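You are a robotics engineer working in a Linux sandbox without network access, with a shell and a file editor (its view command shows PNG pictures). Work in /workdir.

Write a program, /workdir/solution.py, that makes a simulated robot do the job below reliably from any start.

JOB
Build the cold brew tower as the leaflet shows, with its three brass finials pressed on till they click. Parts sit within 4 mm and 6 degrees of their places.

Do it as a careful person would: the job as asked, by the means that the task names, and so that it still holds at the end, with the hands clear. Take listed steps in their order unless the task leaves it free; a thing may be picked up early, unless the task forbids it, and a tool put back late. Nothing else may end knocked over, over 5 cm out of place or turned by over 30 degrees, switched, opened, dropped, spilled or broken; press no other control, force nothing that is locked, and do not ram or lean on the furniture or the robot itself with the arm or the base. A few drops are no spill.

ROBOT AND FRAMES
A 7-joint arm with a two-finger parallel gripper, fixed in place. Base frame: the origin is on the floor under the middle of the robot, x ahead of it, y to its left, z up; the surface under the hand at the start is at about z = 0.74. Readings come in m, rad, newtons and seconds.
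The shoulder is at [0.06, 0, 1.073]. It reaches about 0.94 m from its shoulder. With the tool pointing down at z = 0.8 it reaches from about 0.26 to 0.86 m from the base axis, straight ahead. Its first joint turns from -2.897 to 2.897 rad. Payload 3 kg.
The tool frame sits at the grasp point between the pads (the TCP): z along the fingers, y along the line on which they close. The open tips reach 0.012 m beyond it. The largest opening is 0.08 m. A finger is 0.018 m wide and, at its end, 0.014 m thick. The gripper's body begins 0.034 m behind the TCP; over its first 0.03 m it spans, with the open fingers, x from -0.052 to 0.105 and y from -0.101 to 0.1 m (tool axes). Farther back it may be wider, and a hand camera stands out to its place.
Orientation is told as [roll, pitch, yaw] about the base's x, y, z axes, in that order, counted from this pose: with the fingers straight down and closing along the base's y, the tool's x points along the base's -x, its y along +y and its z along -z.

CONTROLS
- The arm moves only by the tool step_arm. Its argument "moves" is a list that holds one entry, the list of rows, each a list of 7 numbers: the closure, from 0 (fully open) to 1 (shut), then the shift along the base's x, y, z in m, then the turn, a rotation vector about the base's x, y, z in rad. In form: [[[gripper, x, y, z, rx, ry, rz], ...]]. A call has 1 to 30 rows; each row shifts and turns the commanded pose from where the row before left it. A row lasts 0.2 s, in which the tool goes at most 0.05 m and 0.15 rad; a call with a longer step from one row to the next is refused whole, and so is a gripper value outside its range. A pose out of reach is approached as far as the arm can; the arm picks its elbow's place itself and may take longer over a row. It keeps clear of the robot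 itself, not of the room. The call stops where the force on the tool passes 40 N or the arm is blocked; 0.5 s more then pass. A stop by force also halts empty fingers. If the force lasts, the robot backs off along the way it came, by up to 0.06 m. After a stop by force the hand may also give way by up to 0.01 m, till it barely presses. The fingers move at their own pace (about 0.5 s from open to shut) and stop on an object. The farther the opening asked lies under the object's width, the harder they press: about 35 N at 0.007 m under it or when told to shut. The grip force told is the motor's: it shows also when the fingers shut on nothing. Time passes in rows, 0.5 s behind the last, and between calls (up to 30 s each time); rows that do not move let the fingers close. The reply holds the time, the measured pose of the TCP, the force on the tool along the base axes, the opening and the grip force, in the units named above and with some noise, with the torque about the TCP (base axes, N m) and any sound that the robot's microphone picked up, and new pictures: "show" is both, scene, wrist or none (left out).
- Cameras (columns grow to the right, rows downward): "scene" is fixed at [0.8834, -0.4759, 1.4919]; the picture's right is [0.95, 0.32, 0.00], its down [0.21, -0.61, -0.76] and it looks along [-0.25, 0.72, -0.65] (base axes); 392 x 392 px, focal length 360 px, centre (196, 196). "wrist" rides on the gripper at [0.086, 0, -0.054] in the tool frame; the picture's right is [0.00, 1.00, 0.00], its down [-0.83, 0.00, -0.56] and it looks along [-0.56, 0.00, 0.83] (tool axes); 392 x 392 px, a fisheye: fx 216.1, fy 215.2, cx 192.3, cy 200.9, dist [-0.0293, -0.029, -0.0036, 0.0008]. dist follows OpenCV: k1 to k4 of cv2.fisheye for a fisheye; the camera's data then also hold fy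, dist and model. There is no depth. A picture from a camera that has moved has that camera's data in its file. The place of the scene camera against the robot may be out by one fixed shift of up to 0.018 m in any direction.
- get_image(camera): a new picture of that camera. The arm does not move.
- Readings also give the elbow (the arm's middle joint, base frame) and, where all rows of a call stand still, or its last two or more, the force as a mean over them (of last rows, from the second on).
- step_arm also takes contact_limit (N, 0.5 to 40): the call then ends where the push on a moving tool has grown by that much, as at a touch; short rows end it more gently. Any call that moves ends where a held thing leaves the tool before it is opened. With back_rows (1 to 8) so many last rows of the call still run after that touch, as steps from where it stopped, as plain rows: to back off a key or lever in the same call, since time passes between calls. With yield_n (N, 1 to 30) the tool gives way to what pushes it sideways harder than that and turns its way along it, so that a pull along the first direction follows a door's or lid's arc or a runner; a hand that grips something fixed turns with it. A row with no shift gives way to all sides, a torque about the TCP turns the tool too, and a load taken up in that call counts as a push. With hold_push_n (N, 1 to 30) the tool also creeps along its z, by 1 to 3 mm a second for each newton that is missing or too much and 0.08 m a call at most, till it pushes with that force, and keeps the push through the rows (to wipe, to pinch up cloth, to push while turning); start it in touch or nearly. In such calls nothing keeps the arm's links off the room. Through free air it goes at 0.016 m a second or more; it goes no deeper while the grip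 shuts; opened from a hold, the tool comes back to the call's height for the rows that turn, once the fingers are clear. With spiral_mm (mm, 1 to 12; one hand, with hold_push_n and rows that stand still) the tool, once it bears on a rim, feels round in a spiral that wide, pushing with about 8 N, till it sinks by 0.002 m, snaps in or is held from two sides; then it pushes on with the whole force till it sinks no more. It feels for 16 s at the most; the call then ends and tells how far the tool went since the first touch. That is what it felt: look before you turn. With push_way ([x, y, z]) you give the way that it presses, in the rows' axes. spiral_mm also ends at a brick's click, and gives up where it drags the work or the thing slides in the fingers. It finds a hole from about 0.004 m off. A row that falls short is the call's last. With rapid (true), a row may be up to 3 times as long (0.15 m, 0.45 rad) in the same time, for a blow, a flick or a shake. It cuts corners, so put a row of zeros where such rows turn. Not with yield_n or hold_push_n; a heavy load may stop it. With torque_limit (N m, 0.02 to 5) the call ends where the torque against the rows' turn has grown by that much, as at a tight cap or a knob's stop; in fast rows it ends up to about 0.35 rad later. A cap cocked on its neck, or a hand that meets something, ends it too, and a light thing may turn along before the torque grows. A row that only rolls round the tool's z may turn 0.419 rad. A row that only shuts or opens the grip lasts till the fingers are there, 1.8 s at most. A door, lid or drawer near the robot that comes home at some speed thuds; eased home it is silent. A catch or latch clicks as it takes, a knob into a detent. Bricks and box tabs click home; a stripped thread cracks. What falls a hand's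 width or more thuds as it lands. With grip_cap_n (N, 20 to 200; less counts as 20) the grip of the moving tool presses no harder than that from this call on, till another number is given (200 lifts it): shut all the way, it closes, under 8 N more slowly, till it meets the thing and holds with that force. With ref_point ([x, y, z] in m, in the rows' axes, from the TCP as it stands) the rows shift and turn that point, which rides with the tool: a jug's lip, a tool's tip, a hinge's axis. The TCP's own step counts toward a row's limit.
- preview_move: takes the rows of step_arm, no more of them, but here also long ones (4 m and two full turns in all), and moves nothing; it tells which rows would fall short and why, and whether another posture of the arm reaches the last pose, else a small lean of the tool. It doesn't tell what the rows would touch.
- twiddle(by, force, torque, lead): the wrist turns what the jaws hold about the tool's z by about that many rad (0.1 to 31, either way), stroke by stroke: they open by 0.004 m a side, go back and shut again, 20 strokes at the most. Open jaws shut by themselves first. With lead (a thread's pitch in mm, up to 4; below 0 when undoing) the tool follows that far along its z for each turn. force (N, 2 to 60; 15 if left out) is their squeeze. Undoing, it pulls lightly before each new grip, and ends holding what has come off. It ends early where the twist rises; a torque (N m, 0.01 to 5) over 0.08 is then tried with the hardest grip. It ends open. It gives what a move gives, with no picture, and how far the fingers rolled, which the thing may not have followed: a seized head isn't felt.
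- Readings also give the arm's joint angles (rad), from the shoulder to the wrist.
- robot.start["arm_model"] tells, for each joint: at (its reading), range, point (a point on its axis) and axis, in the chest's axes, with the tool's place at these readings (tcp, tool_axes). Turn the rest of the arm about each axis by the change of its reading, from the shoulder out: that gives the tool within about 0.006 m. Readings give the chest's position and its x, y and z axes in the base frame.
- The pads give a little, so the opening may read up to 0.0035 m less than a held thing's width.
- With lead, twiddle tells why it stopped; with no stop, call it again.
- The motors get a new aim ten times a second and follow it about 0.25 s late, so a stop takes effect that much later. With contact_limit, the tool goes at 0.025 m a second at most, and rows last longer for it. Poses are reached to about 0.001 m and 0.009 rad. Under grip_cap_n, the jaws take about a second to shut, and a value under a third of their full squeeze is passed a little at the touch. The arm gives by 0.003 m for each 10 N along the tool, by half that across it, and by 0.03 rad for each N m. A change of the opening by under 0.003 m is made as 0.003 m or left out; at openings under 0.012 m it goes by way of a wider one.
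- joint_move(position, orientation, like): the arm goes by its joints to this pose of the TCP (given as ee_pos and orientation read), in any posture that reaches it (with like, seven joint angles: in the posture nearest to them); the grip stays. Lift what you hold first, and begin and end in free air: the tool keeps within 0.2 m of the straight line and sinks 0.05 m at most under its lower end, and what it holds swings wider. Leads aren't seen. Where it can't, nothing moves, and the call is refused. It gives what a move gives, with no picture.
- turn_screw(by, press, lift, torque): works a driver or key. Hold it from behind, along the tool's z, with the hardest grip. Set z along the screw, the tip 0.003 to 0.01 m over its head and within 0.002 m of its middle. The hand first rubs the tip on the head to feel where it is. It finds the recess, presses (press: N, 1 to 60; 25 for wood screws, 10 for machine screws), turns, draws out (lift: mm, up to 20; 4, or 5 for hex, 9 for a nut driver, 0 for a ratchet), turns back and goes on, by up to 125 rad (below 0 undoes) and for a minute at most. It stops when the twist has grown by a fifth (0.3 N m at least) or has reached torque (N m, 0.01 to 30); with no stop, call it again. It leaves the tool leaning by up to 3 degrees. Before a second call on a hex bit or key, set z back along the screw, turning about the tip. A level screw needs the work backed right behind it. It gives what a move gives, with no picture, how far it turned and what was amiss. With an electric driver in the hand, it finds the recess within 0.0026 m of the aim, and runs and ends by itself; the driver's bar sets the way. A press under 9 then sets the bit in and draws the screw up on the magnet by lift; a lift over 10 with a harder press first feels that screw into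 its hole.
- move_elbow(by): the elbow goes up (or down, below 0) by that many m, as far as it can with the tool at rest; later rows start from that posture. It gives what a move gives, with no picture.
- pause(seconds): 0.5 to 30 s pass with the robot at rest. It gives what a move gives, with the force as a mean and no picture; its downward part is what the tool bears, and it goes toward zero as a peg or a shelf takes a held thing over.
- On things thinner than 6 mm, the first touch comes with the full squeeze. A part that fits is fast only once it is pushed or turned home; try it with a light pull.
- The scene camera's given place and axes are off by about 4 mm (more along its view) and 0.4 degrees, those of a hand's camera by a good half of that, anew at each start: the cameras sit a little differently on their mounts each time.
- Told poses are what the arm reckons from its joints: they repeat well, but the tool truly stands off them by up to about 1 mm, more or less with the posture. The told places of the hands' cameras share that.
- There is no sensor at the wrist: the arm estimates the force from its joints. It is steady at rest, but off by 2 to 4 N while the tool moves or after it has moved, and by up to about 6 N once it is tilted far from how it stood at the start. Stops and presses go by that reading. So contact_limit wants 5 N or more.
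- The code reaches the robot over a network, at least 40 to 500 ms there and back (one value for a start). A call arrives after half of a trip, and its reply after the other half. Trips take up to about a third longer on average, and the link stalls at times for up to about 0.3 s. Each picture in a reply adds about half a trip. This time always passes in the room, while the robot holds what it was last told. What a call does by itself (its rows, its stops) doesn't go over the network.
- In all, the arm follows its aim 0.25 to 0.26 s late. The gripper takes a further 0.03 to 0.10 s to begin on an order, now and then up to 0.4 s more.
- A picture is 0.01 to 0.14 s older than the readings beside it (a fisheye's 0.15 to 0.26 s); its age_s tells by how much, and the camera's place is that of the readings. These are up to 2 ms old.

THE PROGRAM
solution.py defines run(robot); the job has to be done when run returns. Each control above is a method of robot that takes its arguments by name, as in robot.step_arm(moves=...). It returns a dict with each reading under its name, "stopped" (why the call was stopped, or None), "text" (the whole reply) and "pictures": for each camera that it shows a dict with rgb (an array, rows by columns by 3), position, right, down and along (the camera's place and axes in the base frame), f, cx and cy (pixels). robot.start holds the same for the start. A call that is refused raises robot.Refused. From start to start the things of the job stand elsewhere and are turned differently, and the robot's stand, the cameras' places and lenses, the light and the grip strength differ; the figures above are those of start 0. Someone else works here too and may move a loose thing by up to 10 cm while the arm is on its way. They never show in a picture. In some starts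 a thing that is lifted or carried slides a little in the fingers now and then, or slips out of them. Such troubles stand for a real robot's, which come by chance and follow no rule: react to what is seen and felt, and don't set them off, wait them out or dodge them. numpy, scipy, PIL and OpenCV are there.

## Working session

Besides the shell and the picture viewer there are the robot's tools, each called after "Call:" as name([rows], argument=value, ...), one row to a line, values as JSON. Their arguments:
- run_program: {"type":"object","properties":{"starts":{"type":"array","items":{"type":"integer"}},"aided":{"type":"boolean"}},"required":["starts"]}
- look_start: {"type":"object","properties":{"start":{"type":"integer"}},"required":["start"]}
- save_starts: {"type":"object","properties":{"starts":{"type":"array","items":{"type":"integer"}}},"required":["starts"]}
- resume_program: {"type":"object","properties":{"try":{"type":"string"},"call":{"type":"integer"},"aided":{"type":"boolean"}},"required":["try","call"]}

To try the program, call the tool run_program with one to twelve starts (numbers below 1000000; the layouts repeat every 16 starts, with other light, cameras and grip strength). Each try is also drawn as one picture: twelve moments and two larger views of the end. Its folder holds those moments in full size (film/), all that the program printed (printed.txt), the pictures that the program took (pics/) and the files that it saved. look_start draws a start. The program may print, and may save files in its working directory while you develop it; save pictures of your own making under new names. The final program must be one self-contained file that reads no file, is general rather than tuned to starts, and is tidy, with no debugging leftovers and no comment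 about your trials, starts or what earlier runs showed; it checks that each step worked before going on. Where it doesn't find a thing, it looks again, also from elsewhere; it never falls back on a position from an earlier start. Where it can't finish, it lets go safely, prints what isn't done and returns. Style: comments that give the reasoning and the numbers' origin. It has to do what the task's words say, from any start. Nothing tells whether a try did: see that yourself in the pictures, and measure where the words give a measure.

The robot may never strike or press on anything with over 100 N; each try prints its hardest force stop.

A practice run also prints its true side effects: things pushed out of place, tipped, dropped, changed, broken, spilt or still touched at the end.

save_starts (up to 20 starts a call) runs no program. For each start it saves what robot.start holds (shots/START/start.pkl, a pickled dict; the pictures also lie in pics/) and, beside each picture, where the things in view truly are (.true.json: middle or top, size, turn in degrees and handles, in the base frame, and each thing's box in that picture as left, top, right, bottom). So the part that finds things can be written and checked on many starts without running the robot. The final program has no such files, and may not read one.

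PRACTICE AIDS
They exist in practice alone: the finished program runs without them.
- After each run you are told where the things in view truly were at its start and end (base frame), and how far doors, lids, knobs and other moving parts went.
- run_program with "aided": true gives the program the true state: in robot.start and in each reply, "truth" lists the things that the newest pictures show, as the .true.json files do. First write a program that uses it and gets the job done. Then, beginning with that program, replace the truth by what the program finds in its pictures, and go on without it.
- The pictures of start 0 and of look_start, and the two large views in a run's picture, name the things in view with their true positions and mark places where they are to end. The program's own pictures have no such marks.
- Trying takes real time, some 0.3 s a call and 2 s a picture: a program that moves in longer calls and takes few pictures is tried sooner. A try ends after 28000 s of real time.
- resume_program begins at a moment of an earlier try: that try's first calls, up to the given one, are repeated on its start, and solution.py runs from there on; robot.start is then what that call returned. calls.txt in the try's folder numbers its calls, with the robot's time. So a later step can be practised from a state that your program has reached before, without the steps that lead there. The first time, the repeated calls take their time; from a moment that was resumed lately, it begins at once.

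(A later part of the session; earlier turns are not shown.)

```bash
cd /workdir && wc -l src/*.py dev/*.py && ls runs
```

```text
  226 src/a_shapes.py
  222 src/b_view.py
  175 src/c_map.py
  234 src/d_room.py
   76 src/e_arm.py
  539 src/f_job.py
   55 dev/base.py
    7 dev/build.py
   11 dev/calall.py
   26 dev/col.py
   35 dev/devlog.py
   44 dev/dims.py
   20 dev/e1.py
   59 dev/geo.py
   27 dev/ld.py
   14 dev/mont.py
   21 dev/orth.py
   12 dev/t1.py
   25 dev/t2.py
   13 dev/t3.py
   11 dev/t4.py
   22 dev/t5.py
    8 dev/t6.py
 1882 total
002_start4
003_start4
004_start4
005_start4
006_start14
007_start0
007_start11
007_start2
008_start14
009_start16
009_start17
009_start19
009_start21
009_start22
009_start23
009_start24
009_start25
009_start26
009_start27
009_start28
009_start29
010_start4
011_start24
012_start24
013_start24
014_start24
```

```bash
cd /workdir && cat src/a_shapes.py src/b_view.py
```

```text
"""Build the cold brew tower in the order of the leaflet.

The wrist camera maps the table and is calibrated on the round base.  Every
part then goes through the same cycle: look, grip, measure it in the hand,
measure its seat, lower it under a force guard, check the depth, let go and
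look again.  Lengths are in metres, angles in radians, all in the base frame.
"""
from dataclasses import dataclass, replace

import cv2
import numpy as np
from scipy.optimize import least_squares
from scipy.spatial.transform import Rotation

TABLE = 0.74                             # height of the table top
SHOULDER = np.array([0.06, 0.0, 1.073])
UP = np.array([0.0, 0.0, 1.0])
THIRDS = np.arange(3) * 2 * np.pi / 3    # the tower has three-fold symmetry


class Trouble(Exception):
    """A step did not work; the text says what was seen or felt."""


def turn(yaw=0.0, pitch=0.0):
    """Rotation by pitch about y, then by yaw about z."""
    c, s, cp, sp = np.cos(yaw), np.sin(yaw), np.cos(pitch), np.sin(pitch)
    return np.array([[c * cp, -s, c * sp], [s * cp, c, s * sp], [-sp, 0, cp]])


def heading(angle):
    angle = np.asarray(angle, float)
    return np.stack([np.cos(angle), np.sin(angle), 0 * angle], -1)


def wrap(angle, period=2 * np.pi):
    return (angle + period / 2) % period - period / 2


def polar(point):
    """Distance and azimuth of a point from the shoulder's upright axis."""
    dx, dy = point[0] - SHOULDER[0], point[1] - SHOULDER[1]
    return np.hypot(dx, dy), np.arctan2(dy, dx)


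def apart(a, b):
    return np.hypot(a[0] - b[0], a[1] - b[1])


# --------------------------------------------------------------------------
# The kit.  Sizes are measured from close wrist pictures of each part and from
# the jaws' opening on it.  A part's frame has its origin under its middle.
# --------------------------------------------------------------------------

SPACING = 0.0015    # between outline points: about 3 px at working distance
PITCH = 0.068       # radius of the circle on which the three posts stand
PIN = 0.005         # radius of pins, tenons and the valve needle
POST = 0.0095       # radius of a post's wooden body


def ring(r, z, x=0.0, y=0.0):
    """Points and tangents of a level circle."""
    angles = np.linspace(0, 2 * np.pi, int(np.clip(2 * np.pi * r / SPACING, 16, 140)), False)
    return heading(angles) * r + [x, y, z], heading(angles + np.pi / 2)


def segment(a, b):
    a, b = np.array(a, float), np.array(b, float)
    length = np.linalg.norm(b - a)
    count = int(np.clip(length / SPACING, 3, 40))
    along = (np.arange(count)[:, None] + 0.5) / count
    return a + along * (b - a), np.tile((b - a) / length, (count, 1))


@dataclass
class Shape:
    """What a kind of part looks like, what room it takes and how it is held."""
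    height: float
    solid: list          # upright cylinders (x, y, r, bottom, top)
    edges: list = ()     # sharp edges, as (points, tangents)
    walls: list = ()     # cylinders (x, y, r, bottom, top) seen by their sides
    domes: list = ()     # half balls (x, y, r, z of the middle)
    width: float = 0.0   # between the pads
    tips: float = 0.0    # height of the fingertips over the part's foot
    clear: bool = False  # glass hides nothing behind it

    def outline(self, eye):
        """Points and tangents of all edges and silhouettes seen from eye."""
        curves = list(self.edges)
        for x, y, r, bottom, top in self.walls:
            toward = np.arctan2(eye[1] - y, eye[0] - x)
            if apart(eye, (x, y)) > 1.3 * r:
                aside = np.arccos(r / apart(eye, (x, y)))
                for side in heading([toward - aside, toward + aside]) * r + [x, y, 0]:
                    curves.append(segment(side + bottom * UP, side + top * UP))
        for x, y, r, z in self.domes:
            sight = eye - [x, y, z]
            distance = np.linalg.norm(sight)
            axes = np.linalg.svd(sight[None])[2][[1, 2, 0]]
            points, tangents = ring(r * np.sqrt(1 - (r / distance) ** 2), 0)
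            points = points @ axes + sight * (r / distance) ** 2
            upper = points[:, 2] > 0
            curves.append((points[upper] + [x, y, z], tangents[upper] @ axes))
        return np.vstack([c[0] for c in curves]), np.vstack([c[1] for c in curves])


def post_shape(tenon, shoulder):
    """A wooden body with a round-ended pin of 24 mm on top."""
    top = shoulder + 0.024
    walls = [(0, 0, POST, tenon, shoulder), (0, 0, PIN, shoulder, top - PIN)]
    return Shape(top, [(0, 0, POST, tenon, shoulder), (0, 0, PIN, 0, top)],
                 [ring(POST, tenon), ring(POST, shoulder)], walls,
                 [(0, 0, PIN, top - PIN)], width=2 * POST, tips=shoulder - 0.018)


def lid_shape(r, hole):
    """A flange of 10 mm on a plug of 6 mm; the fingertips stay on the flange."""
    flange = (0, 0, r, 0.006, 0.016)
    return Shape(0.016, [flange, (0, 0, r - 0.004, 0, 0.006)],
                 [ring(r, 0.016), ring(r, 0.006), ring(hole, 0.016)], [flange],
                 width=2 * r, tips=0.0068)


def glass_shape(r, height, foot):
    """A glass with a coloured band 4 mm wide, 8 to 16 mm under its rim."""
    band = height - (0.010 if foot else 0.014)
    return Shape(height, [(0, 0, r, foot, height), (0, 0, r - 0.006, 0, foot)],
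                 [ring(r, band - 0.002), ring(r, band + 0.002)], [(0, 0, r, foot, height)],
                 width=2 * r, tips=height - 0.022, clear=True)


def shelf_shape():
    """A ring with three arms 30 mm wide, each with a hole for a pin."""
    top, outer, half = 0.012, 0.0405, 0.015
    edges, solid = [ring(0.023, top)], [(0, 0, outer, 0, top)]
    rim, rim_tangents = ring(outer, top)
    bare = np.abs(wrap(np.arctan2(rim[:, 1], rim[:, 0]), THIRDS[1])) > 0.45
    edges.append((rim[bare], rim_tangents[bare]))
    for way, across in zip(heading(THIRDS), heading(THIRDS + np.pi / 2)):
        end, end_tangents = ring(half, top, *way[:2] * PITCH)
        beyond = end @ way > PITCH
        edges += [ring(0.0058, top, *way[:2] * PITCH), (end[beyond], end_tangents[beyond])]
        for side in (-half * across + top * UP, half * across + top * UP):
            edges.append(segment(side + outer * way, side + PITCH * way))
        solid += [(*way[:2] * r, half, 0, top) for r in (0.043, 0.055, PITCH)]
    return Shape(top, solid, edges, width=2 * half, tips=0.002)


# Places in the rack's frame: walnut posts and needle in one row at 50 mm,
# beech posts in a second row between them.  z is each part's foot.
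RACK_PLACES = ([("walnut post", (x, 0.025, 0.008)) for x in (0.025, -0.025, -0.075)]
               + [("beech post", (x, -0.025, 0.024)) for x in (0.05, 0.0, -0.05)]
               + [("needle", (0.075, 0.025, 0.006))])
RACK_CORNERS = np.array([[x * 0.1, y * 0.05, 0.024] for x, y in ((1, 1), (-1, 1), (-1, -1), (1, -1))])

SHAPES = {
    "base": Shape(0.026, [(0, 0, 0.09, 0.004, 0.026)],
                  [ring(0.09, 0.026), ring(0.09, 0.004), ring(0.03, 0.026)]
                  + [ring(0.0052, 0.026, *way[:2] * PITCH) for way in heading(THIRDS)]),
    "rack": Shape(0.024, [(x, y, 0.03, 0, 0.024) for x in (-0.08, -0.04, 0, 0.04, 0.08)
                          for y in (-0.028, 0.028)],
                  [segment(RACK_CORNERS[i - 1], RACK_CORNERS[i]) for i in range(4)]),
    "walnut post": post_shape(0.016, 0.138),
    "beech post": post_shape(0.0, 0.098),
    "needle": Shape(0.105, [(0, 0, PIN, 0, 0.105)], [ring(PIN, 0.105), ring(PIN, 0.0)],
                    [(0, 0, PIN, 0, 0.105)], width=2 * PIN, tips=0.083),
    "coaster": Shape(0.016, [(0, 0, 0.029, 0, 0.016)],
                     [ring(0.029, 0.016), ring(0.026, 0.016), ring(0.029, 0.0)],
                     [(0, 0, 0.029, 0, 0.016)], width=0.058, tips=0.006),
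    "carafe": glass_shape(0.025, 0.072, 0.0),
    "grounds glass": glass_shape(0.027, 0.056, 0.018),
    "water glass": glass_shape(0.029, 0.075, 0.018),
    "white lid": lid_shape(0.025, 0.008),
    "red lid": lid_shape(0.027, 0.0062),
    "blue lid": lid_shape(0.029, 0.0062),
    "filter": Shape(0.080, [(0, 0, 0.0185, 0, 0.0035), (0, 0, 0.004, 0, 0.080)],
                    [ring(0.0185, 0.0035), ring(0.004, 0.080)], [(0, 0, 0.004, 0.004, 0.080)],
                    width=0.008, tips=0.058),
    "finial": Shape(0.024, [(0, 0, 0.010, 0, 0.013), (0, 0, 0.007, 0, 0.0235)], [ring(0.010, 0.0)],
                    [(0, 0, 0.010, 0, 0.013)], [(0, 0, 0.0095, 0.014)], width=0.020, tips=0.002),
    "shelf": shelf_shape(),
}


@dataclass(eq=False)
class Part:
    """One thing on the table and where it is believed to be."""
    kind: str
    at: np.ndarray
    axes: np.ndarray
    built: bool = False

    @property
    def shape(self):
        return SHAPES[self.kind]

    @property
    def yaw(self):
        return np.arctan2(self.axes[1, 0], self.axes[0, 0])

    @property
    def racked(self):
        return not self.built and self.at[2] > TABLE + 0.003

    @property
    def lean(self):
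        return np.arccos(min(self.axes[2, 2], 1.0))

    def point(self, local):
        return self.at + np.asarray(local, float) @ self.axes.T

    def cylinders(self):
        """The room it takes, as rows (x, y, r, bottom, top) in the base frame."""
        solid = np.array(self.shape.solid, float)
        middles = self.point(np.c_[solid[:, :2], solid[:, 3:].mean(1)])
        half = (solid[:, 4] - solid[:, 3]) / 2
        return np.c_[middles[:, :2], solid[:, 2], middles[:, 2] - half, middles[:, 2] + half]


def standing(kind, xy, yaw=0.0, z=TABLE):
    return Part(kind, np.array([xy[0], xy[1], z]), turn(yaw))


def cylinders_of(parts):
    return np.vstack([part.cylinders() for part in parts] + [np.zeros((0, 5))])


# --------------------------------------------------------------------------
# Pictures, and fitting the outline of a part to their edges.
# --------------------------------------------------------------------------

FINGERS_DOWN = np.diag([-1.0, 1.0, -1.0])    # tool axes at orientation [0, 0, 0]


def tool_axes(reply):
    return Rotation.from_euler("xyz", reply["orientation"]).as_matrix() @ FINGERS_DOWN


def box_corners(x, y, z):
    return np.array([[a, b, c] for a in x for b in y for c in z])


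class View:
    """A picture with its camera.  mount corrects the told camera: a shift and a
    turn in the camera's own axes, and a relative change of the focal length."""

    def __init__(self, reply, camera, mount):
        self.picture = picture = reply["pictures"][camera]
        left, _, right = np.linalg.svd([picture["right"], picture["down"], picture["along"]])
        self.told_axes = left @ right
        self.rgb = np.asarray(picture["rgb"], np.float32)
        self.remount(mount)
        rows, columns = np.indices(self.rgb.shape[:2])
        self.free = np.ones(rows.shape, np.uint8)
        self.free[:3] = self.free[-3:] = self.free[:, :3] = self.free[:, -3:] = 0
        if camera == "wrist":
            self.mask_hand(reply, columns - picture["cx"], rows - picture["cy"])

    def remount(self, mount):
        self.eye = self.picture["position"] + mount[:3] @ self.told_axes
        self.axes = Rotation.from_rotvec(mount[3:6]).as_matrix() @ self.told_axes
        self.focal = (1 + mount[6]) * np.array([self.picture["f"], self.picture.get("fy", self.picture["f"])])

    def mask_hand(self, reply, du, dv):
        """Blank the lens's black rim, the gripper's body and the two fingers."""
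        self.free[(np.hypot(du, dv) > 210) | (dv > 144 - 0.0022 * du ** 2)] = 0
        inner = reply["opening"] / 2
        for side in (-1, 1):
            pad = box_corners((-0.011, 0.011), (inner, inner + 0.018), (-0.010, 0.014))
            root = box_corners((-0.013, 0.013), (inner + 0.002, inner + 0.034), (-0.036,))
            corners = np.vstack([pad, root]) * [1, side, 1] @ tool_axes(reply).T + reply["ee_pos"]
            cv2.fillConvexPoly(self.free, cv2.convexHull(self.project(corners).round().astype(np.int32)), 0)

    def project(self, points):
        local = (points - self.eye) @ self.axes.T
        off = np.hypot(local[..., 0], local[..., 1]) + 1e-12
        angle = np.minimum(np.arctan2(off, local[..., 2]), 1.5)
        if self.picture.get("model") == "fisheye":
            radius = angle * np.polyval([*self.picture["dist"][::-1], 1], angle ** 2)
        else:
            radius = np.tan(angle)
        centre = [self.picture["cx"], self.picture["cy"]]
        return centre + self.focal * local[..., :2] * (radius / off)[..., None]

    def shows(self, uv):
        return sample(self.free, uv, cv2.INTER_NEAREST) > 0

    def edge_near(self, uv, normal, reach):
        """Offset along each normal to the best colour step, and its strength."""
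        steps = np.arange(-reach - 1, reach + 1.01, 0.5)
        line = uv[:, None] + steps[:, None] * normal[:, None]
        tangent = normal[:, None, ::-1] * [1, -1]
        profile = np.mean([sample(self.rgb, line + k * tangent) for k in (-2, -1, 0, 1, 2)], 0)
        slope = np.linalg.norm(profile[:, 2:] - profile[:, :-2], axis=2)
        before, here, after = slope[:, :-2], slope[:, 1:-1], slope[:, 2:]
        peaks = here * (here >= before) * (here >= after)
        best = np.arange(len(uv)), (peaks * np.exp(-0.5 * (steps[2:-2] / reach) ** 2)).argmax(1)
        bend = np.minimum(before - 2 * here + after, -1e-6)[best]
        refine = np.clip(0.25 * (before - after)[best] / bend, -0.5, 0.5)
        return steps[2:-2][best[1]] + refine, peaks[best]


def sample(image, uv, how=cv2.INTER_LINEAR):
    """The image's values at pixel positions given as one or two axes of points."""
    grid = np.asarray(uv, np.float32)
    values = cv2.remap(image, grid if grid.ndim == 3 else grid[None], None, how)
    return values if grid.ndim == 3 else values[0]


def hidden(points, eye, cylinders):
    """Which points lie behind one of the upright cylinders, seen from eye."""
    x, y, r, bottom, top = cylinders.T[:, :, None]
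    way = eye - points
    # The stretch of each sight line that runs at the cylinder's height, kept
    # 0.3 mm inside it so that a cylinder does not hide its own outline.
    rise = np.where(np.abs(way[:, 2]) < 1e-6, 1e-6, way[:, 2])
    ends = (np.stack([bottom + 3e-4, top - 3e-4]) - points[:, 2]) / rise
    first, last = np.maximum(ends.min(0), 0), np.minimum(ends.max(0), 1)
    dx, dy = points[:, 0] - x, points[:, 1] - y
    nearest = np.clip(-(dx * way[:, 0] + dy * way[:, 1]) / (way[:, 0] ** 2 + way[:, 1] ** 2 + 1e-12), first, last)
    return ((first < last) & (np.hypot(dx + nearest * way[:, 0], dy + nearest * way[:, 1]) < r - 3e-4)).any(0)


def visible_outline(view, part, others):
    """Outline points of the part that the view shows, in the part's frame, and
    their normals in the picture."""
    eye = (view.eye - part.at) @ part.axes
    points, tangents = part.shape.outline(eye)
    uv = view.project(part.point(points))
    along = view.project(part.point(points + 1e-4 * tangents)) - uv
    normals = along[:, ::-1] * [1, -1] / (np.linalg.norm(along, axis=1, keepdims=True) + 1e-12)
    seen = view.shows(uv)
    seen &= ~hidden(part.point(points), view.eye, cylinders_of(o for o in others if not o.shape.clear))
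    if not part.shape.clear:
        seen &= ~hidden(points, eye, np.array(part.shape.solid, float))
    return points[seen], normals[seen]


def nudged(part, change, frame, pivot):
    """The part shifted and turned about pivot; change is told in frame's axes."""
    rotation = Rotation.from_rotvec(frame @ change[3:6]).as_matrix()
    return replace(part, at=pivot + rotation @ (part.at - pivot) + frame @ change[:3], axes=rotation @ part.axes)


def fit_edges(views, others, apply, start, spread, reaches):
    """Robust Gauss-Newton fit of an outline to the edges of some views.

    apply(values) gives the part for the unknowns; spread is how far each may
    be from zero.  Returns the values and the share of the outline that lies
    on an edge."""
    values, free = np.array(start, float), np.flatnonzero(spread)
    support = 0.0
    for reach in reaches:
        part, found = apply(values), []
        for view in views:
            points, normals = visible_outline(view, part, others)
            if len(points):
                uv = view.project(part.point(points))
                offset, strength = view.edge_near(uv, normals, reach)
                found.append((view, points, normals, uv + offset[:, None] * normals, strength))
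        if sum(len(f[1]) for f in found) < 12:
            return values, 0.0

        def misses(trial):
            moved = apply(trial)
            return np.concatenate([((view.project(moved.point(points)) - edge) * normals).sum(1)
                                   for view, points, normals, edge, _ in found])

        strength = np.concatenate([f[4] for f in found])
        trust = strength ** 2 / (strength ** 2 + 6.0 ** 2)    # grain alone makes steps of about 3 levels
        miss = misses(values)
        slopes = np.stack([(misses(values + 1e-5 * np.eye(len(values))[i]) - miss) / 1e-5 for i in free], 1)
        step = np.zeros(len(free))
        for _ in range(6):
            weight = trust / (1 + ((miss + slopes @ step) / (0.2 * reach)) ** 2)
            normal = slopes.T @ (slopes * weight[:, None]) + np.diag(spread[free] ** -2)
            step = -np.linalg.solve(normal, slopes.T @ (weight * miss) + values[free] / spread[free] ** 2)
        values[free] += step
        support = np.mean((np.abs(miss + slopes @ step) < 0.8) * trust)
    return values, support


def edge_scores(view, points, normals, hypotheses):
    """How strongly the picture changes across the outline, for each of many
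    placings of it; hypotheses maps the points to (placings, points, 3)."""
    smooth = cv2.GaussianBlur(view.rgb, (0, 0), 1.0)
    uv = view.project(hypotheses(points))
    slope = np.linalg.norm(sample(smooth, uv + normals) - sample(smooth, uv - normals), axis=2)
    return (slope / (slope + 12.0)).sum(1)    # saturates, so that one strong edge cannot win alone


def measure(views, part, others, spread, search=(), frame=np.eye(3), pivot=None):
    """Find the part near where it is believed to be.

    spread holds the likely errors of its shift and turn in frame's axes (0 for
    none); search lists (index, values) to be tried in all combinations first.
    Returns the corrected part and the share of its outline that was found."""
    pivot = part.at if pivot is None else pivot
    spread, start = np.array(spread, float), np.zeros(6)
    if search:
        grid = np.zeros((np.prod([len(values) for _, values in search]), 6))
        grid[:, [i for i, _ in search]] = np.stack(np.meshgrid(*[v for _, v in search]), -1).reshape(len(grid), -1)
        rotations = Rotation.from_rotvec(grid[:, 3:] @ frame.T).as_matrix().transpose(0, 2, 1)
        shifts = pivot + grid[:, None, :3] @ frame.T
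        score = np.zeros(len(grid))
        for view in views:
            points, normals = visible_outline(view, part, others)
            if len(points):
                score += edge_scores(view, points, normals, lambda p: (part.point(p) - pivot) @ rotations + shifts)
        start = grid[score.argmax()]
    values, support = fit_edges(views, others, lambda v: nudged(part, v, frame, pivot), start, spread,
                                (3, 2, 2, 1.5, 1.5))
    return nudged(part, values, frame, pivot), support


def span(reach, step):
    return np.arange(-reach, reach + step / 2, step)


def calibrate(views, base, others, mount, doubt):
    """Fit the wrist camera's mount and the base's place to views of the base;
    mount is the best guess so far, and doubt scales how far it may be out.
    Returns the mount, the base and the share of its outline that was found."""
    base = standing("base", base.at, base.yaw)

    def apply(values):
        for view in views:
            view.remount(mount + values[6:])
        return nudged(base, values, np.eye(3), base.at)

    # Each view is first matched on its own, as the mount may be off by 1 cm.
    marks = np.vstack([heading(THIRDS) * PITCH, heading(THIRDS + np.pi) * PITCH]) + 0.026 * UP
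    search = [(0, span(0.016, 0.002)), (1, span(0.016, 0.002)), (5, span(0.08, 0.04))]
    pixels = []
    for view in views:
        found, _ = measure([view], base, others, (0.01, 0.01, 0.005, 0, 0, 0.1), search)
        pixels.append(view.project(found.point(marks)))
    # The camera sits some 3 mm and 0.3 degrees off its told place.
    spread = np.r_[0.01, 0.01, 1e-6, 1e-6, 1e-6, 0.1, doubt * np.array([0.003] * 3 + [0.005] * 3 + [0.002])]

    def misses(scaled):
        points = apply(scaled * spread).point(marks)
        return np.r_[np.ravel([view.project(points) - uv for view, uv in zip(views, pixels)]), 0.2 * scaled]

    start = least_squares(misses, np.zeros(13), loss="soft_l1", f_scale=0.5).x * spread
    values, support = fit_edges(views, others, apply, start, spread, (2, 2, 1.5, 1.5))
    return mount + values[6:], apply(values), support
```

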